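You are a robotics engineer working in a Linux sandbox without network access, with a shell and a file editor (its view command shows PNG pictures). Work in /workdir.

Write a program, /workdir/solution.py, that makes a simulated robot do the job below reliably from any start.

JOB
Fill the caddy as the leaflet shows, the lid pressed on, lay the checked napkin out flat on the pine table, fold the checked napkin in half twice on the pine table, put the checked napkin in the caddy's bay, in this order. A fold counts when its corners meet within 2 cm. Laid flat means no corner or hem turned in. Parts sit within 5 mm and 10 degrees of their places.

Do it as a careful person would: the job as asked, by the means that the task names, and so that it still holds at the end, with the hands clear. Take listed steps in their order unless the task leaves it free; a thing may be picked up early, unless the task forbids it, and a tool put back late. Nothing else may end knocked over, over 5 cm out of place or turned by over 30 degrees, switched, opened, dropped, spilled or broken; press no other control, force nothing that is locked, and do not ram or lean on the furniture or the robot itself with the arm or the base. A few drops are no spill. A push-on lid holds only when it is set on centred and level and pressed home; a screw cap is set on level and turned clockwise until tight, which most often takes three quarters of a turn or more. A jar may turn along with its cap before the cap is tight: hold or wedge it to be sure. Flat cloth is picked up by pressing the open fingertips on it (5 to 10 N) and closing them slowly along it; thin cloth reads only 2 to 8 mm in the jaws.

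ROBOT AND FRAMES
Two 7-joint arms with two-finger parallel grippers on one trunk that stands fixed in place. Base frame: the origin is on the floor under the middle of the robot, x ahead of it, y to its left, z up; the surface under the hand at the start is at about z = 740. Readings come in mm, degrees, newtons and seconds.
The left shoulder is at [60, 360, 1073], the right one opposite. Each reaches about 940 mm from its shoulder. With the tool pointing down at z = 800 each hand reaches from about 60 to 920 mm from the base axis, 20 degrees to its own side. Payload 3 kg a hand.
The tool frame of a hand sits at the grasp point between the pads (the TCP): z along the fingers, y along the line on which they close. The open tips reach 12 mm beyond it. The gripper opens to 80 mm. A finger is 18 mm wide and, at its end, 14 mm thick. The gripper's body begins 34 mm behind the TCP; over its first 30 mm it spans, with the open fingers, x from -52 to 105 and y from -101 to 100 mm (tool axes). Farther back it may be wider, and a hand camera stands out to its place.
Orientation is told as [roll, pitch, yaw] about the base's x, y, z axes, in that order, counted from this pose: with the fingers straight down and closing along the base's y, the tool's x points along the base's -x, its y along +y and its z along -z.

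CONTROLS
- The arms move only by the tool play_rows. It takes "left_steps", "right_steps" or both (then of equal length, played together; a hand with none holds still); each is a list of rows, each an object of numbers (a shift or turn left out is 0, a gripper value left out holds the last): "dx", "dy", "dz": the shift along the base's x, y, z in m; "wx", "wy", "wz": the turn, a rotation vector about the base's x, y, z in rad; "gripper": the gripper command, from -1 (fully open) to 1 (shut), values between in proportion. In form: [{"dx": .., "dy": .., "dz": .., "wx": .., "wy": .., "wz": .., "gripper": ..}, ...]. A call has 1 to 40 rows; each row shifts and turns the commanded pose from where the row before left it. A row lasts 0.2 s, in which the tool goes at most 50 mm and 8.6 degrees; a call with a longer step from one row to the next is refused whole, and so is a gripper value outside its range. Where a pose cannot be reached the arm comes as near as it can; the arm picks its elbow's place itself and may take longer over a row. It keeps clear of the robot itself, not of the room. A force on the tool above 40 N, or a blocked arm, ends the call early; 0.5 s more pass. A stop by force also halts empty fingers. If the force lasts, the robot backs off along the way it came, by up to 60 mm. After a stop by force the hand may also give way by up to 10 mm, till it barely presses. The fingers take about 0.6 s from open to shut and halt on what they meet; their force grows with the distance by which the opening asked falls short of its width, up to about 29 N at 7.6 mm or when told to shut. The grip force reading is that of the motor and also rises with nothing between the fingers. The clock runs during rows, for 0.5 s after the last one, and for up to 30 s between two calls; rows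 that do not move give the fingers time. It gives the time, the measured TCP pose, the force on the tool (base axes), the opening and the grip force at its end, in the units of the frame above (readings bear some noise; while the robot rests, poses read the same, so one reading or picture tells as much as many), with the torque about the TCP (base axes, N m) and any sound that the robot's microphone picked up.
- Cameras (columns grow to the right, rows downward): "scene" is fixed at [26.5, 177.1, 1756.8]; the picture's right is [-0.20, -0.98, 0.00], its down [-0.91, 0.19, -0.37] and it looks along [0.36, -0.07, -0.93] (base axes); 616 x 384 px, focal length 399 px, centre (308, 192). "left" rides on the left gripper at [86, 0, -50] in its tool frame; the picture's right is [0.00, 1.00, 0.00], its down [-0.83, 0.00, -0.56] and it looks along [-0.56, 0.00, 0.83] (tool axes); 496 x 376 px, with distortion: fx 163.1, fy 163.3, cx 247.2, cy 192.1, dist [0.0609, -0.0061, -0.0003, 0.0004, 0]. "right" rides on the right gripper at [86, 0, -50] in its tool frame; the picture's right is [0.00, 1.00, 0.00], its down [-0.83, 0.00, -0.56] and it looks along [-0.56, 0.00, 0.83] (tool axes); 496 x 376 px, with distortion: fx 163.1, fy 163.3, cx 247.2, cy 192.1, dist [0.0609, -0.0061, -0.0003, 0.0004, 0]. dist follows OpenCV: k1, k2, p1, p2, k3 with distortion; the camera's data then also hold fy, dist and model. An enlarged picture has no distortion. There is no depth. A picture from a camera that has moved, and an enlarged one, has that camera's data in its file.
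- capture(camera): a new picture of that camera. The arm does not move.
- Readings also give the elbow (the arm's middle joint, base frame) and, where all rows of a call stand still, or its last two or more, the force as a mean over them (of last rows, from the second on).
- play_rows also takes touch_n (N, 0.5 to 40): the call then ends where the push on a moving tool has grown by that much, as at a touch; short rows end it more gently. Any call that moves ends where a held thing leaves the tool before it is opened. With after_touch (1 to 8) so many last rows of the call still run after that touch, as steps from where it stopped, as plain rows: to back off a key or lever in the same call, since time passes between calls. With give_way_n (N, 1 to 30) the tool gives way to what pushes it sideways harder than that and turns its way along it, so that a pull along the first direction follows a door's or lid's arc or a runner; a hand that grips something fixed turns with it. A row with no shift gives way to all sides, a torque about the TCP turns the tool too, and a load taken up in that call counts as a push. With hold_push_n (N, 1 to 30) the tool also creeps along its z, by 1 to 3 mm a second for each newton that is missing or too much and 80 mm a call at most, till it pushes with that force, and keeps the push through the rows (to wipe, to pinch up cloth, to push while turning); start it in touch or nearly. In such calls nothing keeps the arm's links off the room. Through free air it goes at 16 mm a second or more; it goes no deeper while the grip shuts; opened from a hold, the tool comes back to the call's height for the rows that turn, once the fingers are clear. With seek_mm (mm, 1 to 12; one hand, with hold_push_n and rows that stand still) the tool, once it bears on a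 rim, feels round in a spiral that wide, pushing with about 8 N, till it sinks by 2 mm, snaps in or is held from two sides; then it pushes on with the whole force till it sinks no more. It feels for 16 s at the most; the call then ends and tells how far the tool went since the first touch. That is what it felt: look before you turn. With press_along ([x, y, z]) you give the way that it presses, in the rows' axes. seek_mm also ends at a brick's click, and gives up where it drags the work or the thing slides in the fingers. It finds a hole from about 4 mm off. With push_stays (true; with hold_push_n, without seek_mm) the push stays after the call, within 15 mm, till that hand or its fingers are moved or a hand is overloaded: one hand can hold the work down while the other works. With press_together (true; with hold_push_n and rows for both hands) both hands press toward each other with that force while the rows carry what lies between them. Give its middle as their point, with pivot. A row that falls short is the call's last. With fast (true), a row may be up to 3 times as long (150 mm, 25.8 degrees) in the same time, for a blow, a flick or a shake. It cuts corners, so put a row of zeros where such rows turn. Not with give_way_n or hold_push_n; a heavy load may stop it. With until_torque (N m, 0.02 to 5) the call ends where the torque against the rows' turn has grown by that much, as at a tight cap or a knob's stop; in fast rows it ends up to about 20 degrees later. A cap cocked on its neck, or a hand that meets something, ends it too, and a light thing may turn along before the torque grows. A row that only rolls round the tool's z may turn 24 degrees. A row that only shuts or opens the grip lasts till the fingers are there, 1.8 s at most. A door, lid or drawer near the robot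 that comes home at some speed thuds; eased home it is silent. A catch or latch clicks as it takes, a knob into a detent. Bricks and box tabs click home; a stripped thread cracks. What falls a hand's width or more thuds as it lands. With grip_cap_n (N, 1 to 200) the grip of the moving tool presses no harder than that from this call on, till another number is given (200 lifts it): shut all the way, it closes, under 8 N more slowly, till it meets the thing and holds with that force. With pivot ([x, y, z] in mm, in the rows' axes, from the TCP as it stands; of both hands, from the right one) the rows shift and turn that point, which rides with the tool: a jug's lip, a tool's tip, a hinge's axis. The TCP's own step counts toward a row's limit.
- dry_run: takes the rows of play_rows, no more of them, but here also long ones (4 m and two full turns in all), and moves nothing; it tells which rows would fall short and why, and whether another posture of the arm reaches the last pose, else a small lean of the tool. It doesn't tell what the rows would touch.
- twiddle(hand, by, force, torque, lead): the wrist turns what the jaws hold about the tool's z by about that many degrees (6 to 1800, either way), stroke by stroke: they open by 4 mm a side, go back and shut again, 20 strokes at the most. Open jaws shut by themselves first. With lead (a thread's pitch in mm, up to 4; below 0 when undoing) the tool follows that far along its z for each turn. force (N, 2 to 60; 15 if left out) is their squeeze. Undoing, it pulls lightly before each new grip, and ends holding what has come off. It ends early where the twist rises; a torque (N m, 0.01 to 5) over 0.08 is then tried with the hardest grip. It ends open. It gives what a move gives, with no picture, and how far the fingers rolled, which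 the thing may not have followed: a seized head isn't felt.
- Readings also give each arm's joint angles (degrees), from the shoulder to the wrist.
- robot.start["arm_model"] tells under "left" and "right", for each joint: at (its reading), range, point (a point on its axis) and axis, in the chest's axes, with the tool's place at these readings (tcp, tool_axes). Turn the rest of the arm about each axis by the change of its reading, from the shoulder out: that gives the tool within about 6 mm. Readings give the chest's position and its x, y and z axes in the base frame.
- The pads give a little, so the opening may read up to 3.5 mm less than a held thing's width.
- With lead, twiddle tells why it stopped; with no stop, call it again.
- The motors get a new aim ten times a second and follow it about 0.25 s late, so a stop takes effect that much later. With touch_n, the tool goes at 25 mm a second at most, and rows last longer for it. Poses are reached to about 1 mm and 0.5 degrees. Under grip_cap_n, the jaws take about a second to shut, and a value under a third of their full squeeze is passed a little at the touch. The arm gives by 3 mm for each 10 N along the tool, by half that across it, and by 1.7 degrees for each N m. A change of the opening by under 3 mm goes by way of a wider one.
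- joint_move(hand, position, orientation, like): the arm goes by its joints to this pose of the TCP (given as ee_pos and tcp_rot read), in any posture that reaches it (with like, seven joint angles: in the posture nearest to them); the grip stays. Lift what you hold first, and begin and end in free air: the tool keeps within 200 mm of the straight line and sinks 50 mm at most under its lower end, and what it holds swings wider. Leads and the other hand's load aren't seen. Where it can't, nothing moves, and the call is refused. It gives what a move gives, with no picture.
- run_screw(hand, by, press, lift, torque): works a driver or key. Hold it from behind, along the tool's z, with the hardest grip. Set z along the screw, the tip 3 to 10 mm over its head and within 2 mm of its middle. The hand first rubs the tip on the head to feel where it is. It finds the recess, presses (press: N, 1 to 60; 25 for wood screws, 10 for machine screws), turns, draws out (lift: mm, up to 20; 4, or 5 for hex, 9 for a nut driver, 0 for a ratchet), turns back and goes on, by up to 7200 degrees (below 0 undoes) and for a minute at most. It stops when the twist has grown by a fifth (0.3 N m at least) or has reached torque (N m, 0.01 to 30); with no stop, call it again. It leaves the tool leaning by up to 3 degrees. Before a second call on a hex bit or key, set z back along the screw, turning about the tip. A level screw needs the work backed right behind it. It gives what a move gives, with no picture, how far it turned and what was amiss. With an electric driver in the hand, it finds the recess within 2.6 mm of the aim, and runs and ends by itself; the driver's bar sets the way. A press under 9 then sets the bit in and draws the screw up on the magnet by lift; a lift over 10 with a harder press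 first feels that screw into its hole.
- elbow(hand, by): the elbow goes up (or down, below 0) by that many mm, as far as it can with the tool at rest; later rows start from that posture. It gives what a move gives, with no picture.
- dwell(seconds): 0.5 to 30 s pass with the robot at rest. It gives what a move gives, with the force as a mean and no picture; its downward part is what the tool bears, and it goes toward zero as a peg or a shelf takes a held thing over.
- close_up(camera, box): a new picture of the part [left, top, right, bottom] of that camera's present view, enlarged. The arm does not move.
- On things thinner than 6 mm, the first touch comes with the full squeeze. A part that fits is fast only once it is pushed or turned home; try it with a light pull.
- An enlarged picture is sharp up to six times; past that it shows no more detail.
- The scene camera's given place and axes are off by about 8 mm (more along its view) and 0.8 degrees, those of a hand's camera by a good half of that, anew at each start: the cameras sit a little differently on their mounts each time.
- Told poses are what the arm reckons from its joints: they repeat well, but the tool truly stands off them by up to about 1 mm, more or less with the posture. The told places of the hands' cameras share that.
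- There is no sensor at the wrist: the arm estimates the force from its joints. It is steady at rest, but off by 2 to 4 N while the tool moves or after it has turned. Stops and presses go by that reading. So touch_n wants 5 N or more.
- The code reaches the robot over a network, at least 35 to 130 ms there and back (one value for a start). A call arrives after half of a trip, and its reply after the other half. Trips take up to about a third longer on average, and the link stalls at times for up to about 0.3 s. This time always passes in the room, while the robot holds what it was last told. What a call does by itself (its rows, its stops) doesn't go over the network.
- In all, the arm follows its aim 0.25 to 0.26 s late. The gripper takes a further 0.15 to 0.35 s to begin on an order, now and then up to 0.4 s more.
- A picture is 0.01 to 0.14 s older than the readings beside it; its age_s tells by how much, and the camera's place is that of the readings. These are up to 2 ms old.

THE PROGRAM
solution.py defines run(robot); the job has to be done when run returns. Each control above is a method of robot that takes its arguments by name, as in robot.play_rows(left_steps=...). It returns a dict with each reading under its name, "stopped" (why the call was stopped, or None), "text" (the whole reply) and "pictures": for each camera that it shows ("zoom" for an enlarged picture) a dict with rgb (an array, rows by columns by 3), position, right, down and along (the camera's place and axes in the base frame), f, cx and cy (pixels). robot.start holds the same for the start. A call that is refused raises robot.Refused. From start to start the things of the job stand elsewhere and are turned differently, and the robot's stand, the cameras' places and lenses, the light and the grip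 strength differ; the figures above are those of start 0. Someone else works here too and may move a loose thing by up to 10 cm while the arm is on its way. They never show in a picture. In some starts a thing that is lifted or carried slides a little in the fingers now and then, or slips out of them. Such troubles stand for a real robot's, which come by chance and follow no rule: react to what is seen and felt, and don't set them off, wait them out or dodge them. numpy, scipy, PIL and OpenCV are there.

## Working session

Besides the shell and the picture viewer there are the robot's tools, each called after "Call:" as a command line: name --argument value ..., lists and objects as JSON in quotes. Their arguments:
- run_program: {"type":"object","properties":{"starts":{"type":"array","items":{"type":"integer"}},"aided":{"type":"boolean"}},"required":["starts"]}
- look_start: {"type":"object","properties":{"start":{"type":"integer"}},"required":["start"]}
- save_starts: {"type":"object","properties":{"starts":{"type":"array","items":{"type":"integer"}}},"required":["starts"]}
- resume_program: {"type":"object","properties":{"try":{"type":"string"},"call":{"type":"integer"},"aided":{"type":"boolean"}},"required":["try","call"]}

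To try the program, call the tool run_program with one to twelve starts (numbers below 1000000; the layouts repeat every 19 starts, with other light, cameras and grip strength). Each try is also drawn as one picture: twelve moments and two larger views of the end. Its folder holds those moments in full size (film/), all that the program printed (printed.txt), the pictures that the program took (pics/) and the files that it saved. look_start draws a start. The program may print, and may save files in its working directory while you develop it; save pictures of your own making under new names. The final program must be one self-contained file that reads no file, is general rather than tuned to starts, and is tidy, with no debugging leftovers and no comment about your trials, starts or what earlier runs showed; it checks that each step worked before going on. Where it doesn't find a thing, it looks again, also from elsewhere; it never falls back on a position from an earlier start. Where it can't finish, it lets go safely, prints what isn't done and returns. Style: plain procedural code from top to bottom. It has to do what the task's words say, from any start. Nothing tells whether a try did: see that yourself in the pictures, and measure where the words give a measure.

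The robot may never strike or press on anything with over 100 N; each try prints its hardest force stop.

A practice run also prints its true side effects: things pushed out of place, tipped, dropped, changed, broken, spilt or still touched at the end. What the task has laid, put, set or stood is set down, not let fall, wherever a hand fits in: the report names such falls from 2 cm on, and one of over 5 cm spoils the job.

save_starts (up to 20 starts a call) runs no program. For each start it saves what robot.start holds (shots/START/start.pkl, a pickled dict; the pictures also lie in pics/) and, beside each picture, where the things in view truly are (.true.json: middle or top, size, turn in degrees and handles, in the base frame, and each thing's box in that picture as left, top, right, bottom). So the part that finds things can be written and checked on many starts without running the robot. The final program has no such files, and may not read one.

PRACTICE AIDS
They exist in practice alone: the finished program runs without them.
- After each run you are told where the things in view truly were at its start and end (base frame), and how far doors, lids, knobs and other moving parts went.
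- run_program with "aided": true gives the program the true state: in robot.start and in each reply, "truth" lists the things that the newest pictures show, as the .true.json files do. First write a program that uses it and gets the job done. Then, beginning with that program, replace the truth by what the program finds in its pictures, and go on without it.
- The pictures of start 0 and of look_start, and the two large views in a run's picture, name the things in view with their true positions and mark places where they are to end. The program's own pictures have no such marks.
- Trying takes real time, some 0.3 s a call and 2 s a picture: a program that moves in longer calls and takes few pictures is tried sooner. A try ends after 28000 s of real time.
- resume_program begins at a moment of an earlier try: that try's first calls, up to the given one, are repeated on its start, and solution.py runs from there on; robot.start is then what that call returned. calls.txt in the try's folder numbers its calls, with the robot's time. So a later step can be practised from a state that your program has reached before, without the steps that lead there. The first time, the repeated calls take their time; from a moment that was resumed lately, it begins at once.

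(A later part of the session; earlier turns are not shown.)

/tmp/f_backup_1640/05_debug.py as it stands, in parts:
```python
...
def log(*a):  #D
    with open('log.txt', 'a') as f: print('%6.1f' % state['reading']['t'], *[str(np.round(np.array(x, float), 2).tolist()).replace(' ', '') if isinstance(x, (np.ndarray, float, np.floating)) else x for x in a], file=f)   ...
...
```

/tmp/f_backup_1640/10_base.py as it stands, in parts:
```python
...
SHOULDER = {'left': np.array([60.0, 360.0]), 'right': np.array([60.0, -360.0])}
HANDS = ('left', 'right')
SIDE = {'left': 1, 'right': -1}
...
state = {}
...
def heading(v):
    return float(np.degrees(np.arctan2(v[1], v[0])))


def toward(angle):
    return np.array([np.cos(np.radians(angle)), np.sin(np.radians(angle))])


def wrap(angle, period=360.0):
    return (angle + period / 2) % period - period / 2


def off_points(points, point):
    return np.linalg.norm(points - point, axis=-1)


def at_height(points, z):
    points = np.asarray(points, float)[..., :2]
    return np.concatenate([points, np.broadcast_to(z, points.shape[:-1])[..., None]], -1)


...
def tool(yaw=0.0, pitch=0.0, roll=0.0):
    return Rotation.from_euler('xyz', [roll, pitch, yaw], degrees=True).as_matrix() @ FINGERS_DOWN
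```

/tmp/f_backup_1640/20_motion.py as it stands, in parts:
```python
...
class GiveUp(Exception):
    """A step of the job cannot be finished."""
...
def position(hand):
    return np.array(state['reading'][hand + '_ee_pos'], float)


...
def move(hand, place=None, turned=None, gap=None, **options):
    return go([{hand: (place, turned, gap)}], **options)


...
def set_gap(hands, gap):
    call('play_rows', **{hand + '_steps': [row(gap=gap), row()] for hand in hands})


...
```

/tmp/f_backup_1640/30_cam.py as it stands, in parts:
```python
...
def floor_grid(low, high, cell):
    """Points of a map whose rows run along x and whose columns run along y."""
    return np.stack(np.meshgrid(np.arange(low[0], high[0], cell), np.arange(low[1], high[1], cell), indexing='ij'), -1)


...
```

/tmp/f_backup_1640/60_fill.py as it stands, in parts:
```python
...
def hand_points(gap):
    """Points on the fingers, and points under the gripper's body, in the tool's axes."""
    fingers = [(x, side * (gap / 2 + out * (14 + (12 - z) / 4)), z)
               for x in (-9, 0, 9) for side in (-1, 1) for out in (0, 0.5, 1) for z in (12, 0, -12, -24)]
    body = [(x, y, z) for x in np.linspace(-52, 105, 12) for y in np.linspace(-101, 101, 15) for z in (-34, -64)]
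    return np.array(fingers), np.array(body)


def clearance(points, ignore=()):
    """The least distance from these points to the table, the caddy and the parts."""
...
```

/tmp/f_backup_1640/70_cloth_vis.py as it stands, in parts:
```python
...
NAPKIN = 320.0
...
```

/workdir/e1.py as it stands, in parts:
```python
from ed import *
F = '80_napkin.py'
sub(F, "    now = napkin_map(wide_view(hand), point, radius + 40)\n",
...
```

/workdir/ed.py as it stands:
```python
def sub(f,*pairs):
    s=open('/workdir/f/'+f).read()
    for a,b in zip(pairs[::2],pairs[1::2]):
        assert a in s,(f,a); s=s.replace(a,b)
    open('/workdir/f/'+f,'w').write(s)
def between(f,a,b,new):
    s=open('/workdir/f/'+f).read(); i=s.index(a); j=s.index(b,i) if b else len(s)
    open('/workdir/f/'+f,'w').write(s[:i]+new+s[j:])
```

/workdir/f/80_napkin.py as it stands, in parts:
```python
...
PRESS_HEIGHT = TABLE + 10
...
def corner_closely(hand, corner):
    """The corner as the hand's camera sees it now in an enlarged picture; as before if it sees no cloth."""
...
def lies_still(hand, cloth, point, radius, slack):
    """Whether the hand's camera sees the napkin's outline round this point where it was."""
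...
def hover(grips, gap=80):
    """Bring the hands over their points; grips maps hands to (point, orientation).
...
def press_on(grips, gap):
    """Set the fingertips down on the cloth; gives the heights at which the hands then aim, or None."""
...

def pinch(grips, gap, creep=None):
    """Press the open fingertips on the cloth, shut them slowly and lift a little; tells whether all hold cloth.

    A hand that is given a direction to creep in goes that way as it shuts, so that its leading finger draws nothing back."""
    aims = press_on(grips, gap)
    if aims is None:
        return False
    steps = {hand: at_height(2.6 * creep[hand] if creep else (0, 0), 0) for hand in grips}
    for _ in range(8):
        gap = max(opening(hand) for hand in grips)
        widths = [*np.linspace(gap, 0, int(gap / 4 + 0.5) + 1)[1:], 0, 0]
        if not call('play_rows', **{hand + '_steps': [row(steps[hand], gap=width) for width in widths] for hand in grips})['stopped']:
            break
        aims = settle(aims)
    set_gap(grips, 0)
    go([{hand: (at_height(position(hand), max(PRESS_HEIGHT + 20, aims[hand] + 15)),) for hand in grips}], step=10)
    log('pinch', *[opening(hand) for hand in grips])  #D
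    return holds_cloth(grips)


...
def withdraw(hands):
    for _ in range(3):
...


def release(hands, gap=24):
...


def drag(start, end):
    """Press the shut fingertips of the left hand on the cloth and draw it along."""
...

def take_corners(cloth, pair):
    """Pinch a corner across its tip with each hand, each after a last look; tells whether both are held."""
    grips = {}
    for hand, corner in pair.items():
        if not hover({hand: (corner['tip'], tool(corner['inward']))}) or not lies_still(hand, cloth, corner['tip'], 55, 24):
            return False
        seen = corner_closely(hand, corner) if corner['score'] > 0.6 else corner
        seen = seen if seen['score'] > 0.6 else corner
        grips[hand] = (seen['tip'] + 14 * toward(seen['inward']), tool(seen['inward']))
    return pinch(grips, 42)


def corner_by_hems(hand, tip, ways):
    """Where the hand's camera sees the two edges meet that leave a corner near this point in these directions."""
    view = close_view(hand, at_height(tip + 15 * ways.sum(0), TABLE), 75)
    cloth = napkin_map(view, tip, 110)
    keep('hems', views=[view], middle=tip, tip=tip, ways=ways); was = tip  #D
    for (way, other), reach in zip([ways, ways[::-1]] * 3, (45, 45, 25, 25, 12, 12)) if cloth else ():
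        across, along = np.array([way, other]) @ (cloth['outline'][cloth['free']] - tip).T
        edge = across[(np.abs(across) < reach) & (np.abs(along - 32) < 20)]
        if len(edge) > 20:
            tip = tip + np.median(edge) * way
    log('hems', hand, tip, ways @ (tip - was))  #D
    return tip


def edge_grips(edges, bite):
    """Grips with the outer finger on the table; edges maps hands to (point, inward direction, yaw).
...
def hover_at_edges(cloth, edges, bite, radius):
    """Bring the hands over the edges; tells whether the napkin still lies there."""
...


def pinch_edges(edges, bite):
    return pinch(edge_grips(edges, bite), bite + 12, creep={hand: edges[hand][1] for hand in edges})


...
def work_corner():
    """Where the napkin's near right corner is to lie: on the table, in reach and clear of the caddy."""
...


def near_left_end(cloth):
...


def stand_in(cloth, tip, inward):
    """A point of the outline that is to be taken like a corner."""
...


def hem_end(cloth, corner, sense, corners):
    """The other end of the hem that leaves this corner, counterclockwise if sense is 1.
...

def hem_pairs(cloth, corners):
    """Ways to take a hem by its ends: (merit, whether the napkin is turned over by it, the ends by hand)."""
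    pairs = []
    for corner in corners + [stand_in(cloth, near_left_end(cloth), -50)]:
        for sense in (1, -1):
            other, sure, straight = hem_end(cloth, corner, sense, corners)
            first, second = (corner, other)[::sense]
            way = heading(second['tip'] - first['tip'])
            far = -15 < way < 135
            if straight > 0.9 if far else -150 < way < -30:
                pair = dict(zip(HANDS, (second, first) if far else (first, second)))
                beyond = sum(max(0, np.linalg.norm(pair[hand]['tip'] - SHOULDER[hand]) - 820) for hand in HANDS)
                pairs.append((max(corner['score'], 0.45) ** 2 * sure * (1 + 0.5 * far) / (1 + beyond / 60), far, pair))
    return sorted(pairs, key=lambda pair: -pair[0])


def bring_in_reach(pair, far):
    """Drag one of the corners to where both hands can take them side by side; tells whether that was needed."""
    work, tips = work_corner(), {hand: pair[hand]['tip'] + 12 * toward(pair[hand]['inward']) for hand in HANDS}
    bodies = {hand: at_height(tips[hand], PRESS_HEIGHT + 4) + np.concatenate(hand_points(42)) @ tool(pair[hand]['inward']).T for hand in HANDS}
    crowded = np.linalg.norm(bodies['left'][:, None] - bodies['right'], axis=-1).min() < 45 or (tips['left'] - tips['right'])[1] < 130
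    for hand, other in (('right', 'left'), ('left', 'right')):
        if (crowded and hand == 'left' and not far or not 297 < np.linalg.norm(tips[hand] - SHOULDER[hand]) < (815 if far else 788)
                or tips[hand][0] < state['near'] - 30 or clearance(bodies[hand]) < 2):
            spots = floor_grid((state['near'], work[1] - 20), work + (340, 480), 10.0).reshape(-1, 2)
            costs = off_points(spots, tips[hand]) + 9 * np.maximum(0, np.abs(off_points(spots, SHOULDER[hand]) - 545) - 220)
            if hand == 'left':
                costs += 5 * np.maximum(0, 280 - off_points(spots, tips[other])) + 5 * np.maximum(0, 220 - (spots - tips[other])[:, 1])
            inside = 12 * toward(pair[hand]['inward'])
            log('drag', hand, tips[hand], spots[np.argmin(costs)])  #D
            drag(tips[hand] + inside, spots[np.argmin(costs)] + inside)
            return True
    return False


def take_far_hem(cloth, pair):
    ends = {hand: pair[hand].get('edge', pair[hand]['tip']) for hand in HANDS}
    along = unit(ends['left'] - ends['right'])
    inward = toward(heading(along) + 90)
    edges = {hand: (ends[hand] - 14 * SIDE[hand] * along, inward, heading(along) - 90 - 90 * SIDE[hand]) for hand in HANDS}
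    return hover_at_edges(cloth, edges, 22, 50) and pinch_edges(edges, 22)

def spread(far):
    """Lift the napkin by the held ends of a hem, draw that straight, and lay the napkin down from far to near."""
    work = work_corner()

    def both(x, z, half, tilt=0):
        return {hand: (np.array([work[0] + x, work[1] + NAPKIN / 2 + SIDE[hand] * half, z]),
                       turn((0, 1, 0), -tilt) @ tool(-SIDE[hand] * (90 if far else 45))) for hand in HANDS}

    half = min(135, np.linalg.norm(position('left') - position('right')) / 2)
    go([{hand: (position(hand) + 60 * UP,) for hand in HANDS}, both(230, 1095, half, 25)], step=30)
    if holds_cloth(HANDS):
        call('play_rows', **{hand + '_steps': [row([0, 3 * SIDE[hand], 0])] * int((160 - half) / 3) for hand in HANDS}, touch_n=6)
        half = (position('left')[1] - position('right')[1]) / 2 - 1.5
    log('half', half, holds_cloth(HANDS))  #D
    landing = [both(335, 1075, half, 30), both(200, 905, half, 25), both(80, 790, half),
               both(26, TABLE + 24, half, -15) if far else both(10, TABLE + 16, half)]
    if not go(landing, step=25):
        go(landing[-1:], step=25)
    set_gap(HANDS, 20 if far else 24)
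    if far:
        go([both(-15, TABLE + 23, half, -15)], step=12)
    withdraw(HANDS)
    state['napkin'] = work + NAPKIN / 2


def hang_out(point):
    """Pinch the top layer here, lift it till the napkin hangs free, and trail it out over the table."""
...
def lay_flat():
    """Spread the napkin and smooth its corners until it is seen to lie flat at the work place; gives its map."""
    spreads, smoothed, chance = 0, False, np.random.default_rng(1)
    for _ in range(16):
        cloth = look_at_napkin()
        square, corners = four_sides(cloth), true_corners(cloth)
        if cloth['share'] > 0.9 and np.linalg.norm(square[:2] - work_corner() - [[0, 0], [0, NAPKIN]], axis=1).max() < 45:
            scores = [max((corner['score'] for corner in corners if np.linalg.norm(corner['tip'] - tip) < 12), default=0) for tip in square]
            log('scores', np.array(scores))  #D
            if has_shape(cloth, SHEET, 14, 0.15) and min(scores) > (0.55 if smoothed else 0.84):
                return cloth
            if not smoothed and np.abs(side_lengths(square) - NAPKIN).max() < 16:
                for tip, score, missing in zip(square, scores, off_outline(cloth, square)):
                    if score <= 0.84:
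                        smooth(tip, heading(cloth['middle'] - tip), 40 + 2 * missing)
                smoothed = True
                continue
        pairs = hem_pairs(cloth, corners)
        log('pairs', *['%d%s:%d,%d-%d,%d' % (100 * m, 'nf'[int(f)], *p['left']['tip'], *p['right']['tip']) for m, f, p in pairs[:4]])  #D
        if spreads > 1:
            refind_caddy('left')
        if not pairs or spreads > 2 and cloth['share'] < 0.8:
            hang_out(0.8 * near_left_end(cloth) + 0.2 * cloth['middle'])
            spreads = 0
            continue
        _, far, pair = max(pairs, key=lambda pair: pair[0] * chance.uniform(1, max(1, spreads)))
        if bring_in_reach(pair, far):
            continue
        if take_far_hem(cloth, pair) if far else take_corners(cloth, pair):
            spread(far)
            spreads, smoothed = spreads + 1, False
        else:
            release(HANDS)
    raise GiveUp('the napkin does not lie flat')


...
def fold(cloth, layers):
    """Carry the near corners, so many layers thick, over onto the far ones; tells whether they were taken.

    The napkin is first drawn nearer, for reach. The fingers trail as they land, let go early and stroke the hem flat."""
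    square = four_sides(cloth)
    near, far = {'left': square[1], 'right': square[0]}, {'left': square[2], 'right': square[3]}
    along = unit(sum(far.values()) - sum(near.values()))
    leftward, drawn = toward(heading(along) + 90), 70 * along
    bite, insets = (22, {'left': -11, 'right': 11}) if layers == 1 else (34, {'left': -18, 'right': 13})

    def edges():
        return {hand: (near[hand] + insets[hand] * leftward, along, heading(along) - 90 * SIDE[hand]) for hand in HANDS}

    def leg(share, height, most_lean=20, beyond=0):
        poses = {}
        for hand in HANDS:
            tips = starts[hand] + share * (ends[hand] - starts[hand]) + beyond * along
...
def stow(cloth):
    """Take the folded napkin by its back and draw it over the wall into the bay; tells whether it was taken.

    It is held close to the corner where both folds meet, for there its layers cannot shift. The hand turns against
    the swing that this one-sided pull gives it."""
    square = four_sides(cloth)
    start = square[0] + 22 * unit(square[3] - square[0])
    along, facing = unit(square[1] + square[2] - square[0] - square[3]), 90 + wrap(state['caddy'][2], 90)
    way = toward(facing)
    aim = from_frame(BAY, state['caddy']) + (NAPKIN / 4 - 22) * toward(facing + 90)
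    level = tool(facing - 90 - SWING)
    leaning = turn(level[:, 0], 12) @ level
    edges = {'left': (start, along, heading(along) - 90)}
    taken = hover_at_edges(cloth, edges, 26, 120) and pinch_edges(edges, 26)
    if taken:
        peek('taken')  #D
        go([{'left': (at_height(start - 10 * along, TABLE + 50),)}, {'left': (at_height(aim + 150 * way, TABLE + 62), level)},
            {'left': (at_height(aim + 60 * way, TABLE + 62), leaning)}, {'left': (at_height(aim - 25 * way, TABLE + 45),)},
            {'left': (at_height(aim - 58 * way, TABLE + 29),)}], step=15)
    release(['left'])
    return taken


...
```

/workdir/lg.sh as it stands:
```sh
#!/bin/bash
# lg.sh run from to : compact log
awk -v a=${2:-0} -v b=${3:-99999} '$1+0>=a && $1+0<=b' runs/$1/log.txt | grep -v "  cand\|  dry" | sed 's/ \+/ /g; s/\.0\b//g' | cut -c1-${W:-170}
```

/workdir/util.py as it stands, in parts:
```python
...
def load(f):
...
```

```bash
cd /workdir && cat > e2.py <<'EOF'
from ed import *
F = '80_napkin.py'
sub(F, "def pinch(grips, gap, creep=None):", "def pinch(grips, gap, creep=None):",
"    A hand that is given a direction to creep in goes that way as it shuts, so that its leading finger draws nothing back.",
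"    With creep, each hand shifts by so much for every 4 mm that it shuts, so that its leading finger draws nothing back.",
"at_height(2.6 * creep[hand] if creep else (0, 0), 0)", "at_height(creep[hand] if creep else (0, 0), 0)",
"[1:], 0, 0]", "[1:], 0]",
'''def pinch_edges(edges, bite):
    return pinch(edge_grips(edges, bite), bite + 12, creep={hand: edges[hand][1] for hand in edges})''',
'''def pinch_edges(edges, bite, pace=1.9):
    return pinch(edge_grips(edges, bite), bite + 12, creep={hand: pace * edges[hand][1] for hand in edges})''',
"pinch_edges(edges, 26)", "pinch_edges(edges, 26, 2.7)",
"{'left': -18, 'right': 13}", "{'left': -18, 'right': 18}")

between(F, "def hem_pairs(cloth, corners):", "def spread(far):", '''def hem_pairs(cloth, corners):
    """Hems that could be taken by their ends, the best first: (merit, where the hem lies, its ends by hand).

    A near hem can be taken as it is, a far one if it is straight; for any other the napkin has to be turned."""
    pairs = []
    for corner in corners + [stand_in(cloth, near_left_end(cloth), -50)]:
        for sense in (1, -1):
            other, sure, straight = hem_end(cloth, corner, sense, corners)
            first, second = (corner, other)[::sense]
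            way = heading(second['tip'] - first['tip'])
            side = 'near' if -150 < way < -30 else 'far' if -15 < way < 135 and straight > 0.9 else 'other'
            if side != 'other' or min(corner['score'], other['score']) > 0.7:
                pair = dict(zip(HANDS, (second, first) if side == 'far' else (first, second)))
                beyond = sum(max(0, np.linalg.norm(pair[hand]['tip'] - SHOULDER[hand]) - 820) for hand in HANDS) * (side != 'other')
                merit = max(corner['score'], 0.45) ** 2 * sure * {'near': 1, 'far': 1.5, 'other': 0.6}[side] / (1 + beyond / 60)
                pairs.append((merit, side, pair))
    return sorted(pairs, key=lambda pair: -pair[0])


def corner_grips(pair):
    return {hand: (corner['tip'] + 14 * toward(corner['inward']), tool(corner['inward'])) for hand, corner in pair.items()}


def hem_edges(pair, far):
    """The edges at which the hands scoop up the ends of a hem."""
    ends, edges = {hand: pair[hand].get('edge', pair[hand]['tip']) for hand in HANDS}, {}
    for hand in HANDS:
        along = heading(ends['left'] - ends['right']) if far or 'edge' in pair[hand] else pair[hand]['inward'] + 90 + 45 * SIDE[hand]
        edges[hand] = (ends[hand] - 14 * SIDE[hand] * toward(along), toward(along + (90 if far else -90)), along - 90 - 90 * SIDE[hand])
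    return edges


def hand_bodies(grips):
    return {hand: at_height(point, PRESS_HEIGHT + 4) + np.concatenate(hand_points(42)) @ turned.T for hand, (point, turned) in grips.items()}


def crowded(grips):
    """Whether the hands would be in each other's way."""
    bodies = hand_bodies(grips)
    return np.linalg.norm(bodies['left'][:, None] - bodies['right'], axis=-1).min() < 40 or (grips['left'][0] - grips['right'][0])[1] < 110


def bring_in_reach(pair, grips, far):
    """Drag one of the corners to where both hands can take them side by side; tells whether that was needed."""
    work, tips, bodies = work_corner(), {hand: grips[hand][0] for hand in HANDS}, hand_bodies(grips)
    for hand, other in (('right', 'left'), ('left', 'right')):
        blocked = clearance(bodies[hand]) < 2
        if (blocked or hand == 'left' and not far and crowded(grips) or tips[hand][0] < state['near'] - 30
                or not 297 < np.linalg.norm(tips[hand] - SHOULDER[hand]) < (815 if far else 788)):
            spots = floor_grid((state['near'], work[1] - 20), work + (340, 480), 10.0).reshape(-1, 2)
            costs = off_points(spots, tips[hand]) + 9 * np.maximum(0, np.abs(off_points(spots, SHOULDER[hand]) - 545) - 220)
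            costs += 5 * blocked * np.maximum(0, 60 - (spots - tips[hand])[:, 1])
            if hand == 'left':
                costs += 5 * np.maximum(0, 280 - off_points(spots, tips[other])) + 5 * np.maximum(0, 220 - (spots - tips[other])[:, 1])
            start = pair[hand]['tip'] + 24 * toward(pair[hand]['inward'])
            log('drag', hand, tips[hand], spots[np.argmin(costs)], blocked)  #D
            drag(start, start + spots[np.argmin(costs)] - tips[hand])
            return True
    return False


def turn_hem_near(cloth, pair):
    """Turn the napkin under the left hand's open fingertips, so that this hem comes to lie toward the robot."""
    angle = np.clip(wrap(90 - heading(pair['left']['tip'] - pair['right']['tip'])), -120, 120)
    grips, place = {'left': (cloth['middle'], tool(-30 - angle / 2))}, work_corner() + NAPKIN / 2 + 20
    if hover(grips) and press_on(grips, 80):
        move('left', at_height(place, position('left')[2]), tool(-30 + angle / 2), step=8, spin=4)
        state['napkin'] = place
    withdraw(grips)


def lift_and_spread(cloth, pair, far):
    """Take a hem by its ends, across their tips or else by scooping, and spread the napkin; tells whether that was done."""
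    scoop, edges = far or crowded(corner_grips(pair)), hem_edges(pair, far)
    if bring_in_reach(pair, edge_grips(edges, 22) if scoop else corner_grips(pair), far):
        return False
    if hover_at_edges(cloth, edges, 22, 50) and pinch_edges(edges, 22) if scoop else take_corners(cloth, pair):
        spread(scoop)
        return True
    release(HANDS)
    return False


''')
sub(F, "def spread(far):", "def spread(scooped):", "(90 if far else 45)", "(90 if scooped else 45)", "half, -15) if far else both(10", "half, -15) if scooped else both(10",
 "    set_gap(HANDS, 20 if far else 24)\n    if far:", "    set_gap(HANDS, 20 if scooped else 24)\n    if scooped:")
between(F, "def take_corners(cloth, pair):", "def corner_by_hems(", '''def corner_grips(pair):
    return {hand: (corner['tip'] + 14 * toward(corner['inward']), tool(corner['inward'])) for hand, corner in pair.items()}


def take_corners(cloth, pair):
    """Pinch a corner across its tip with each hand, each after a last look; tells whether both are held."""
    seen = {}
    for hand, corner in pair.items():
        if not hover({hand: (corner['tip'], tool(corner['inward']))}) or not lies_still(hand, cloth, corner['tip'], 55, 24):
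            return False
        closer = corner_closely(hand, corner) if corner['score'] > 0.6 else corner
        seen[hand] = closer if closer['score'] > 0.6 else corner
    return pinch(corner_grips(seen), 42)


''')
s = open('f/' + F).read()
d = '''def corner_grips(pair):
    return {hand: (corner['tip'] + 14 * toward(corner['inward']), tool(corner['inward'])) for hand, corner in pair.items()}


'''
i = s.rindex(d); open('f/' + F, 'w').write(s[:i] + s[i + len(d):])
sub(F, "    spreads, smoothed, chance = 0, False, np.random.default_rng(1)\n    for _ in range(16):", "    spreads, idle, smoothed, chance = 0, 0, False, np.random.default_rng(1)\n    for _ in range(36):",
"'nf'[int(f)]", "f[0]")
between(F, "        if not pairs or spreads > 2 and", "    raise GiveUp('the napkin does not lie flat')", '''        if not pairs or idle > 4 or spreads > (2 if cloth['share'] < 0.8 else 5):
            hang_out(0.8 * near_left_end(cloth) + 0.2 * cloth['middle'])
            spreads, idle = 0, 0
            continue
        _, side, pair = max(pairs, key=lambda pair: pair[0] * chance.uniform(1, max(1, spreads, idle - 1)))
        idle += 1
        if side == 'other':
            turn_hem_near(cloth, pair)
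        elif lift_and_spread(cloth, pair, side == 'far'):
            spreads, idle, smoothed = spreads + 1, 0, False
''')
EOF
python3 e2.py && ./mk.sh; cat f/50_parts_vis.py | sed -n 1,175p
```

```text
1743 solution.py
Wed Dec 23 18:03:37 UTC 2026
# ---------------------------------------------------------------- finding the parts

# A part's pose is the middle of its base and its axis. Its shape is a cylinder (radius, lower end, upper end), its
# whole height, and a ring that shows on top (radius, height): the cap's dome, the butter, the knob.
SHAKERS = ('salt', 'pepper', 'chili')
CYLINDER = dict.fromkeys(SHAKERS, (15.9, 2.0, 61.0)) | {'pot': (21.0, 1.5, 41.7), 'lid': (24.4, 0.8, 11.0)}
HEIGHT = dict.fromkeys(SHAKERS, 64.0) | {'pot': 42.0, 'lid': 27.0}
RING = dict.fromkeys(SHAKERS, (15.9, 60.5)) | {'pot': (18.0, 41.0), 'lid': (8.0, 25.0)}
BOARD = 12.0


def dot(a, b):
    return (a * b).sum(-1, keepdims=True)


def part_outline(name, base, axis, eye, sunk=0.0):
    """For each pose, as the eye sees it: the outline and the top ring with their ways outward, and the flank."""
    radius, low, high = CYLINDER[name]
    low = max(low, sunk)
    base, axis = base[:, None], axis[:, None]
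    rise = dot(eye - base, axis)
    near = eye - base - rise * axis
    away = np.sqrt(dot(near, near)) + 1e-6
    near = near / away
    side = np.cross(axis, near)
    graze = np.arccos(np.minimum(radius / away, 1))
    share = np.linspace(-0.95, 0.95, 20)[:, None]

    def spoke(angle):
        return np.cos(angle) * near + np.sin(angle) * side

    points, outward = [], []
    for height, sign in ((low, -1), (high, 1)):
        arc = spoke(np.where(sign * (rise - height) > 0, np.pi + share * (np.pi - graze), share * graze))
        points += [base + height * axis + radius * arc,
                   base + (low + (share + 1) / 2 * (high - low)) * axis + radius * spoke(sign * graze)]
        outward += [arc + sign * axis, spoke(sign * graze + 0 * share)]
    points.append(base + RING[name][1] * axis + RING[name][0] * spoke(np.pi * share))
    outward.append(spoke(np.pi * share) - np.cos(np.pi * share) * axis)
    flank = base + radius * spoke(0.6 * graze * share) + (low + np.resize([0.15, 0.35, 0.55], (20, 1)) * (high - low)) * axis
    return np.stack(points, 1), np.stack(outward, 1), flank


def part_likeness(name, view, colour):
    like = likeness(colour, view['hand'])
    if name in SHAKERS:
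        return np.maximum(like['grey'], like['red']) if name == 'chili' else like['grey']
    return np.maximum(like['yellow'], np.maximum(0.6 * like['pale'], 0.8 * like['glare']))


def part_scores(views, name, base, axis, margin, sunk=0.0):
    """How well each pose of the part agrees with the views, from 0 to 1: its edges, its top and its flank's colour."""
    shape, seen, colour, weight = np.zeros((4, len(base)))
    for view in views:
        eye = camera_pose(view)[0]
        points, outward, flank = part_outline(name, base, axis, eye, sunk)
        pixels = project(view, points)
        inner, inside = sample(view, project(view, points - margin * outward))
        if not inside.any():
            continue
        outer, _ = sample(view, project(view, points + margin * outward))
        length = np.linalg.norm(np.gradient(pixels, axis=2), axis=-1) + 1e-6
        length[:, :4] *= 0.65 / length[:, :4].sum((1, 2), keepdims=True)
        length[:, 4] *= 0.35 / length[:, 4].sum(1, keepdims=True)
        length *= inside
        share = length.sum((1, 2))
        difference = np.stack([(inner - outer).mean(-1), *(2 * tint for tint in tints(inner - outer))], -1)
        step = np.tanh(np.linalg.norm(difference, axis=-1) / 0.35)
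        contrast = part_likeness(name, view, inner) - part_likeness(name, view, outer)
        crown = (base + RING[name][1] * axis)[:, None]
        crown = crown + (points[:, 4] - crown) * np.resize([0.3, 0.75, 0.55], (20, 1)) + axis[:, None]
        top = likeness(sample(view, project(view, crown))[0], view['hand'])
        body = sample(view, project(view, flank))[0]
        like = likeness(body, view['hand'])
        if name in SHAKERS:
            contrast[:, 4] = part_likeness('salt', view, inner[:, 4]) - part_likeness('salt', view, outer[:, 4])
            beside = sample(view, project(view, points[:, :4] + 8 * outward[:, :4]))[0]
            light = ramp(body[..., 1].mean(1) - np.median(beside[..., 1], (1, 2)), -0.6, -0.2)
            red = like['red'].mean(1)
            top = top['grey'].mean(1) ** 2
            own = red if name == 'chili' else (1 - red) ** 3 * (light if name == 'salt' else 1 - light)
        else:
            contrast[:, 4] = step[:, 4]
            top = np.maximum(top['pale' if name == 'pot' else 'yellow'], 0.9 * top['glare']).mean(1)
            own = part_likeness(name, view, body).mean(1)
        aslant = share ** 4 * ramp(dot(eye - base, axis)[:, 0] / np.linalg.norm(eye - base, axis=1), 0.97, 0.88)
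        shape += (length * (0.55 * step + 0.45 * contrast)).sum((1, 2)) * (0.4 + 0.6 * top)
        seen, colour, weight = seen + share, colour + aslant * own, weight + aslant
    lowest = base[:, 2] + np.minimum(0, HEIGHT[name] * axis[:, 2]) - CYLINDER[name][0] * np.linalg.norm(axis[:, :2], axis=1)
    possible = ramp(lowest - views[0].get('floor', TABLE), -35, -3)
    return possible * shape / np.maximum(seen, min(len(views), 1.5)) * (0.4 + 0.6 * (colour + 0.07) / (weight + 0.1))


def fit_pose(views, name, base, axis, spread, lean, finest, sunk=0.0):
    """The best pose near the given one, by a search that narrows round its best tries; and its score."""
    random = np.random.default_rng(1)
    mean, scatter = np.zeros(6), np.diag(np.append(spread * np.ones(3), np.radians(lean) * np.ones(3)) ** 2)
    for margin in np.geomspace(max(0.7 * np.max(spread), finest), finest, 11):
        tries = random.multivariate_normal(mean, scatter, 110)
        axes = axis + np.cross(tries[:, 3:], axis)
        axes /= np.sqrt(dot(axes, axes))
        bases = base + CYLINDER[name][2] * 0.7 * (axis - axes) + tries[:, :3]
        best = np.argsort(-part_scores(views, name, bases, axes, margin, sunk))[:15]
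        scatter = 0.35 * scatter + 0.65 * (tries[best] - mean).T @ (tries[best] - mean) / len(best)
        mean = tries[best].mean(0)
    base, axis = bases[best].mean(0), unit(axes[best].mean(0))
    return base, axis, part_scores(views, name, base[None], axis[None], max(finest, 1.5), sunk)[0]


def fit_part(views, name, base, axis, spread, finest):
    """Like fit_pose, but a part counts as upright unless a leaning pose fits clearly better."""
    free = fit_pose(views, name, base, axis, spread, 2 * spread, finest)
    if min(axis[2], free[1][2]) < 0.7:
        return free
    level = fit_pose(views, name, base + 0.7 * CYLINDER[name][2] * (axis - UP), UP, spread, 0.0, finest)
    return free if free[1][2] < np.cos(np.radians(9)) and free[2] > level[2] + 0.02 else level


def part_candidates(views, name, grid):
    """The likeliest few poses of the part on this map, standing or lying, with their scores."""
    radius, _, high = CYLINDER[name]

    def peaks(z, kinds, count):
        layers = [sample(view, project(view, at_height(grid, z))) for view in views]
        likes = [(likeness(colour, view['hand']), inside) for view, (colour, inside) in zip(views, layers)]
        spots = []
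        for kind in kinds:
            like = sum(like[kind] * inside for like, inside in likes) / np.maximum(sum(inside for _, inside in likes), 1)
            solid = cv2.blur(like, (5, 5) if name in SHAKERS else (9, 9)) ** 2 - 0.6 * cv2.blur(like, (19, 19))
            best = (solid == cv2.dilate(solid, np.ones((3, 3)))) & (solid > 0.08)
            spots.append(grid[best][np.argsort(-solid[best])[:count // len(kinds)]])
        return (np.concatenate(spots)[:, None] + floor_grid((-4, -4), (5, 5), 4.0).reshape(-1, 2)).reshape(-1, 2)

    tops = {'pot': ('pale', 'yellow'), 'lid': ('yellow',)}.get(name, ('grey',))
    seeds = [(at_height(peaks(z + high, tops, 20), z), UP) for z in TABLE + np.array([0, BOARD, 2 * BOARD])]
    if name != 'lid':
        flanks = {'pot': ('yellow',), 'chili': ('red', 'grey')}.get(name, ('grey',))
        spots = at_height(peaks(TABLE + radius + 4, flanks, 16), TABLE + radius + 4)
        seeds += [(spots[::2] - along * high * axis, axis) for along in (0.35, 0.7)
                  for axis in at_height(toward(np.arange(0, 360, 30)).T, 0.0)]
    bases = np.concatenate([base for base, _ in seeds])
    axes = np.concatenate([np.broadcast_to(axis, base.shape) for base, axis in seeds])
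    scores = part_scores(views, name, bases, axes, 4.0) * (0.8 + 0.2 * axes[:, 2]) if len(bases) else np.zeros(1)
    fits = []
    while len(fits) < 4 and scores.max() > max([0.15] + [0.55 * fit[2] for fit in fits]):
        best = np.argmax(scores)
        fits.append(fit_part(views, name, bases[best], axes[best], 5.0, 1.5))
        scores[(np.linalg.norm(bases - bases[best], axis=1) < 30) & (axes @ axes[best] > 0.5)] = 0
    return fits


def middle_of(name, base, axis):
    return base + axis * HEIGHT[name] / 2


def spot_parts(views, names, around, taken):
    """Poses of the named parts, each place going to the part that fits it best."""
    grid = floor_grid((225, around[1] - 480), around[:2] + [280, 480], 4.0)
    fits = [(score, name, base, axis) for name in names for base, axis, score in part_candidates(views, name, grid)]
    found, taken = {}, list(taken)
    for score, name, base, axis in sorted(fits, key=lambda fit: -fit[0]):
        middle = middle_of(name, base, axis)
        log('   cand', name, base, axis, score)  #D
        if score > 0.3 and name not in found and all(np.linalg.norm((middle - place)[:2]) > 26 for place in taken):
            found[name] = (base, axis)
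            taken.append(middle)
    return found
```

```bash
cd /workdir && grep -v " #[0-9]* \| is \|  dry\|confirm" runs/048_start86/log.txt | sed -n '1,/FILLED/p' | cut -c1-150 | sed 's/ \+/ /g' | head -70
```

```text
 4.2 spot caddy [540.0,-203.1,93.0] 0.61
 14.3 calibrated right [542.76,-201.43,91.95] 0.9 [-1.41,-0.59,5.83,0.05,0.17,-0.0]
 29.0 calibrated left [543.66,-201.54,91.6] 0.92 [-2.83,3.84,3.57,-0.27,0.44,-0.36]
 35.1 elbow left [29.0,-45.0,-52.0,147.0,-36.0,69.0,12.0] [-73.1, 506.8, 1332.1]
 42.9 cand lid [339.52,-207.37,752.4] [0.0,0.0,1.0] 0.9
 42.9 cand pot [368.14,-399.23,739.9] [0.0,0.0,1.0] 0.87
 42.9 cand salt [364.55,54.61,756.34] [0.03,-1.0,0.01] 0.84
 42.9 cand salt [366.61,-8.65,758.6] [-0.04,1.0,-0.04] 0.79
 42.9 cand chili [421.73,22.68,738.45] [0.0,0.0,1.0] 0.77
 42.9 cand pepper [310.55,-310.88,741.25] [0.0,0.0,1.0] 0.67
 42.9 cand lid [369.01,-400.48,755.8] [-0.6,0.32,0.73] 0.66
 42.9 cand salt [367.53,6.94,740.33] [0.0,0.0,1.0] 0.61
 42.9 cand pot [369.49,-376.64,762.1] [-0.11,-0.99,0.03] 0.57
 42.9 cand pot [318.49,-205.68,758.16] [0.99,-0.09,0.05] 0.57
 42.9 cand salt [364.85,3.91,755.5] [0.06,0.47,0.88] 0.51
 42.9 cand pot [332.3,-200.63,746.02] [0.29,-0.3,0.91] 0.38
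 42.9 survey lid [339.52,-207.37,752.4] [0.0,0.0,1.0]
 42.9 survey pot [368.14,-399.23,739.9] [0.0,0.0,1.0]
 42.9 survey salt [364.55,54.61,756.34] [0.03,-1.0,0.01]
 42.9 survey chili [421.73,22.68,738.45] [0.0,0.0,1.0]
 42.9 survey pepper [310.55,-310.88,741.25] [0.0,0.0,1.0]
 61.2 inspect chili [421.88,22.72,739.86] [0.0,0.0,1.0] 0.64
 61.2 hold right 0.34 [0.0,0.0,-1.0]
 64.8 still 0.55
 64.8 final chili [421.9,22.82,739.91] [0.0,0.0,1.0] 0.6
 70.9 hold right 0.3 [0.0,0.0,-1.0]
 77.9 lowered chili [0.2,-0.25,-0.18]
 85.9 inspect salt [365.46,54.65,756.8] [0.03,-1.0,-0.0] 0.78
 85.9 hold right 40.66 [0.05,0.26,-0.96]
 88.2 still 0.89
 88.2 final salt [365.42,54.54,756.7] [0.02,-1.0,0.01] 0.81
 93.9 hold right 30.77 [0.0,0.96,-0.27]
 102.3 grip salt 0.64 0.67 [0.95,-0.04,0.22] [0.0,0.0,0.01]
 124.5 lowered salt [0.04,0.41,7.5]
 125.5 hold right 30.78 [0.0,0.96,-0.27]
 128.0 grip salt 0.62 0.67 [-5.79,0.16,2.67] [0.0,0.0,0.02]
 149.8 lowered salt [1.06,0.51,7.1]
 150.8 hold right 30.78 [0.0,0.96,-0.27]
 153.2 grip salt 0.63 0.66 [-5.22,-0.2,2.96] [0.0,0.0,0.01]
 175.0 lowered salt [0.15,-0.04,7.1]
 176.1 hold right 49.36 [-0.0,-0.96,-0.27]
 188.5 lowered salt [0.44,0.22,9.4]
 199.0 inspect salt [486.2,-159.37,749.11] [0.0,0.0,1.0] 0.82
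 199.0 hold right 0.48 [0.0,0.0,-1.0]
 202.7 still 0.89
 202.7 final salt [486.16,-159.38,748.91] [0.0,0.0,1.0] 0.83
 208.4 hold right 0.48 [-0.0,-0.0,-1.0]
 225.7 cand lid [339.32,-207.72,752.8] [0.0,0.0,1.0] 0.91
 225.7 cand pot [368.18,-399.02,740.39] [0.0,0.0,1.0] 0.86
 225.7 cand salt [485.75,-158.97,751.27] [0.0,0.0,1.0] 0.84
 225.7 cand chili [548.07,-151.4,746.53] [0.0,0.0,1.0] 0.79
 225.7 cand pepper [310.32,-310.66,741.38] [0.0,0.0,1.0] 0.67
 225.7 cand pot [318.12,-206.47,758.13] [1.0,-0.06,0.07] 0.59
 225.7 cand pot [370.15,-376.57,764.14] [-0.14,-0.99,0.03] 0.56
 225.7 cand lid [366.9,-397.58,765.83] [-0.24,-0.66,0.71] 0.54
 225.7 cand salt [754.68,-34.28,736.84] [0.0,0.0,1.0] 0.39
 225.7 cand pepper [485.76,-158.97,751.22] [0.0,0.0,1.0] 0.35
 225.7 survey lid [339.32,-207.72,752.8] [0.0,0.0,1.0]
 225.7 survey pot [368.18,-399.02,740.39] [0.0,0.0,1.0]
 225.7 survey salt [485.75,-158.97,751.27] [0.0,0.0,1.0]
 225.7 survey chili [548.07,-151.4,746.53] [0.0,0.0,1.0]
 225.7 survey pepper [310.32,-310.66,741.38] [0.0,0.0,1.0]
 244.6 elbow right [-144.0,51.0,124.0,146.0,-43.0,74.0,17.0] [-77.1, -541.9, 1307.1]
 252.5 inspect salt [486.94,-158.89,749.3] [0.0,0.0,1.0] 0.83
 252.5 hold left 1.06 [0.0,0.0,-1.0]
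 256.5 still 0.84
 256.5 final salt [486.98,-158.87,749.54] [0.0,0.0,1.0] 0.83
 261.7 hold left 0.02 [0.0,0.0,-1.0]
 268.3 lowered salt [-0.72,-0.12,3.54]
 276.9 inspect salt [486.63,-152.65,749.38] [0.0,0.0,1.0] 0.83
```

```bash
cd /workdir && python3 - <<'EOF'
import pickle,glob
for f in sorted(glob.glob('runs/048_start86/k*pkl'))[6:16]:
    d=pickle.load(open(f,'rb')); t=d['state']['truth'].get('salt shaker')
    print(f[-14:], {k:v for k,v in t.items() if k not in ('name','box','in_picture')}, d.get('base'))
EOF
./lg.sh 048_start86 86 130 | cut -c1-220
```

```text
86/k07_fin.pkl {'centre': [366.0, 25.0, 756.0], 'size': [32.0, 32.0, 64.0], 'yaw': -178.0, 'tilt': 90, 'foot_top_z': [734.0, 778.0]} [365.46296508  54.65424194 756.80019558]
t86/k08_re.pkl {'centre': [627.0, -311.0, 923.0], 'size': [32.0, 32.0, 64.0], 'yaw': -66.0, 'tilt': 179, 'foot_top_z': [891.0, 956.0]} None
6/k09_held.pkl {'centre': [627.0, -310.0, 923.0], 'size': [32.0, 32.0, 64.0], 'yaw': -66.0, 'tilt': 179, 'foot_top_z': [891.0, 956.0]} None
t86/k10_re.pkl {'centre': [627.0, -308.0, 878.0], 'size': [32.0, 32.0, 64.0], 'yaw': -64.0, 'tilt': 179, 'foot_top_z': [846.0, 910.0]} None
6/k11_held.pkl {'centre': [627.0, -308.0, 878.0], 'size': [32.0, 32.0, 64.0], 'yaw': -64.0, 'tilt': 179, 'foot_top_z': [846.0, 910.0]} None
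t86/k12_re.pkl {'centre': [627.0, -307.0, 877.0], 'size': [32.0, 32.0, 64.0], 'yaw': -63.0, 'tilt': 179, 'foot_top_z': [845.0, 909.0]} None
6/k13_held.pkl {'centre': [627.0, -307.0, 877.0], 'size': [32.0, 32.0, 64.0], 'yaw': -63.0, 'tilt': 179, 'foot_top_z': [845.0, 909.0]} None
6/k14_insp.pkl {'centre': [487.0, -159.0, 778.0], 'size': [32.0, 32.0, 64.0], 'yaw': 117.0, 'tilt': 180, 'foot_top_z': [746.0, 810.0]} [ 486.20135101 -159.36557651  749.10987662]
86/k15_fin.pkl {'centre': [487.0, -159.0, 778.0], 'size': [32.0, 32.0, 64.0], 'yaw': 117.0, 'tilt': 180, 'foot_top_z': [746.0, 810.0]} [ 486.20135101 -159.36557651  749.10987662]
t86/k16_re.pkl {'centre': [487.0, -158.0, 778.0], 'size': [32.0, 32.0, 64.0], 'yaw': 112.0, 'tilt': 180, 'foot_top_z': [746.0, 810.0]} None
 88.2 #51 R[363.9,-9.6,807.6][-3.7,-15.4,92.6] F[1.3,1.3,1.6] g80 j17,20,27 
 88.2 still 0.89
 88.2 final salt [365.42,54.54,756.7] [0.02,-1,0.01] 0.81
 90.2 #53 R[364.8,-3.9,786.8][-3.7,-15.4,92.6] F[1.8,0.4,1.1] g54 j22,24,22 
 92 #54 R[367,3.6,761.7][-3.5,-14.9,92.5] F[0.2,1.6,0.3] g54 j27,29,18 
 93.9 #55 R[366.9,3.9,761.3][-3.5,-14.9,92] F[0.6,1.3,0] g31 j27,29,18 
 93.9 hold right 30.77 [0,0.96,-0.27]
 96.7 #57 R[366.7,3.7,942.8][-3.4,-14.9,92] F[-0.5,0.4,-2.4] g31 j0,-6,52 
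 102.3 #58 R[626.9,-315.3,944.2][0.2,74.4,-89.7] F[-2,-5.5,-5.2] g31 j-54,37,45 
 102.3 confirm [-0.38,0.73,0.33] 0.59
 102.3 grip salt 0.64 0.67 [0.95,-0.04,0.22] [0,0,0.01]
 104.5 #61 R[625.5,-313.4,826.5][0.5,74.6,-89.5] F[-2.2,-6.3,-6.4] g31 j-48,51,38 
 105.3 #62 
 107.2 #63 R[625.7,-313.5,804.1][0.4,74.6,-89.6] F[1.8,-0.8,0.7] g31 j-47,54,37 row 1 (right hand): force changed by as much as was asked {'stopped in row 1 (right hand)'
 124.5 #64 {'the right tool went since the first touch': [0.1, 0.5, 0]}
 124.5 lowered salt [0.04,0.41,7.5]
 125.5 #65 R[625.7,-312,832.1][-0.2,74.5,-90.1] F[0.9,0.1,0.1] g31 j-47,50,37 
 125.5 hold right 30.78 [0,0.96,-0.27]
 127.1 #67 R[625.5,-311.7,902.5][-0.3,74.5,-90.2] F[0.6,0,-0.9] g31 j-50,41,40 
 128 #68 R[626.5,-313.6,903.8][-0.3,74.5,-90.2] F[-0.1,0.4,-0.6] g31 j-50,41,40 
 128 confirm [1.96,0.64,-0.31] 0.65
 128 grip salt 0.62 0.67 [-5.79,0.16,2.67] [0,0,0.02]
 129.8 #71 R[627.5,-313.5,826.6][0.1,74.6,-90.3] F[0.1,-0.6,0.3] g31 j-47,51,37 
```

```bash
cd /workdir && python3 - <<'EOF'
import pickle,glob
from PIL import Image
ims=[]
for k in ('k06_insp','k07_fin','k09_held','k14_insp'):
    d=pickle.load(open('runs/048_start86/%s.pkl'%k,'rb'))
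    for v in (d['views'][-1:] if 'fin' in k else d['views']): ims.append(Image.fromarray(v['rgb']).resize((496,376)))
o=Image.new('RGB',(496*3,376*2))
for i,m in enumerate(ims[:6]): o.paste(m,(496*(i%3),376*(i//3)))
o.save('v/a.png')
f=sorted(glob.glob('runs/048_start86/k*pkl'))[-1]; t=pickle.load(open(f,'rb'))['state']['truth']
for n in t:
    if 'tilt' in t[n]: print(n,t[n])
import os
for f in sorted(glob.glob('shots/*/pics/*scene.true.json')+glob.glob('shots/*/*scene.true.json')):
    import json; j=json.load(open(f))
    for t in (j if isinstance(j,list) else j.get('things',[])):
        if t.get('tilt',0)>5: print(f,t['name'],t['tilt'])
EOF
```

```text
supper caddy {'name': 'supper caddy', 'centre': [549.0, -197.0, 755.0], 'size': [294.0, 222.0, 30.0], 'yaw': -90.0, 'tilt': 0, 'foot_top_z': [740.0, 770.0]}
chili shaker {'name': 'chili shaker', 'centre': [526.0, -308.0, 778.0], 'size': [32.0, 32.0, 64.0], 'yaw': -128.0, 'tilt': 0, 'foot_top_z': [746.0, 810.0]}
salt shaker {'name': 'salt shaker', 'centre': [629.0, -308.0, 778.0], 'size': [32.0, 32.0, 64.0], 'yaw': 83.0, 'tilt': 180, 'foot_top_z': [746.0, 810.0]}
pepper shaker {'name': 'pepper shaker', 'centre': [578.0, -309.0, 778.0], 'size': [32.0, 32.0, 64.0], 'yaw': -152.0, 'tilt': 0, 'foot_top_z': [746.0, 810.0]}
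butter pot {'name': 'butter pot', 'centre': [474.0, -307.0, 767.0], 'size': [42.0, 42.0, 42.0], 'yaw': -176.0, 'tilt': 0, 'foot_top_z': [746.0, 788.0]}
butter pot lid {'name': 'butter pot lid', 'centre': [474.0, -307.0, 795.0], 'size': [49.0, 49.0, 27.0], 'yaw': -33.0, 'tilt': 0, 'foot_top_z': [781.0, 808.0]}
shaker board {'name': 'shaker board', 'centre': [370.0, -185.0, 746.0], 'size': [320.0, 75.0, 12.0], 'yaw': -90.0, 'tilt': 0, 'foot_top_z': [740.0, 752.0]}
caddy leaflet {'name': 'caddy leaflet', 'centre': [869.0, 27.0, 873.0], 'size': [420.0, 193.0, 265.0], 'yaw': -110.0, 'tilt': 0, 'foot_top_z': [740.0, 1005.0]}
shots/1/pics/000_scene.true.json butter pot 20
shots/10/pics/000_scene.true.json salt shaker 90
shots/11/pics/000_scene.true.json butter pot 21
shots/11/pics/000_scene.true.json butter pot lid 23
shots/17/pics/000_scene.true.json butter pot lid 16
shots/18/pics/000_scene.true.json butter pot lid 20
shots/2/pics/000_scene.true.json butter pot lid 16
shots/3/pics/000_scene.true.json butter pot lid 20
shots/5/pics/000_scene.true.json butter pot 23
```

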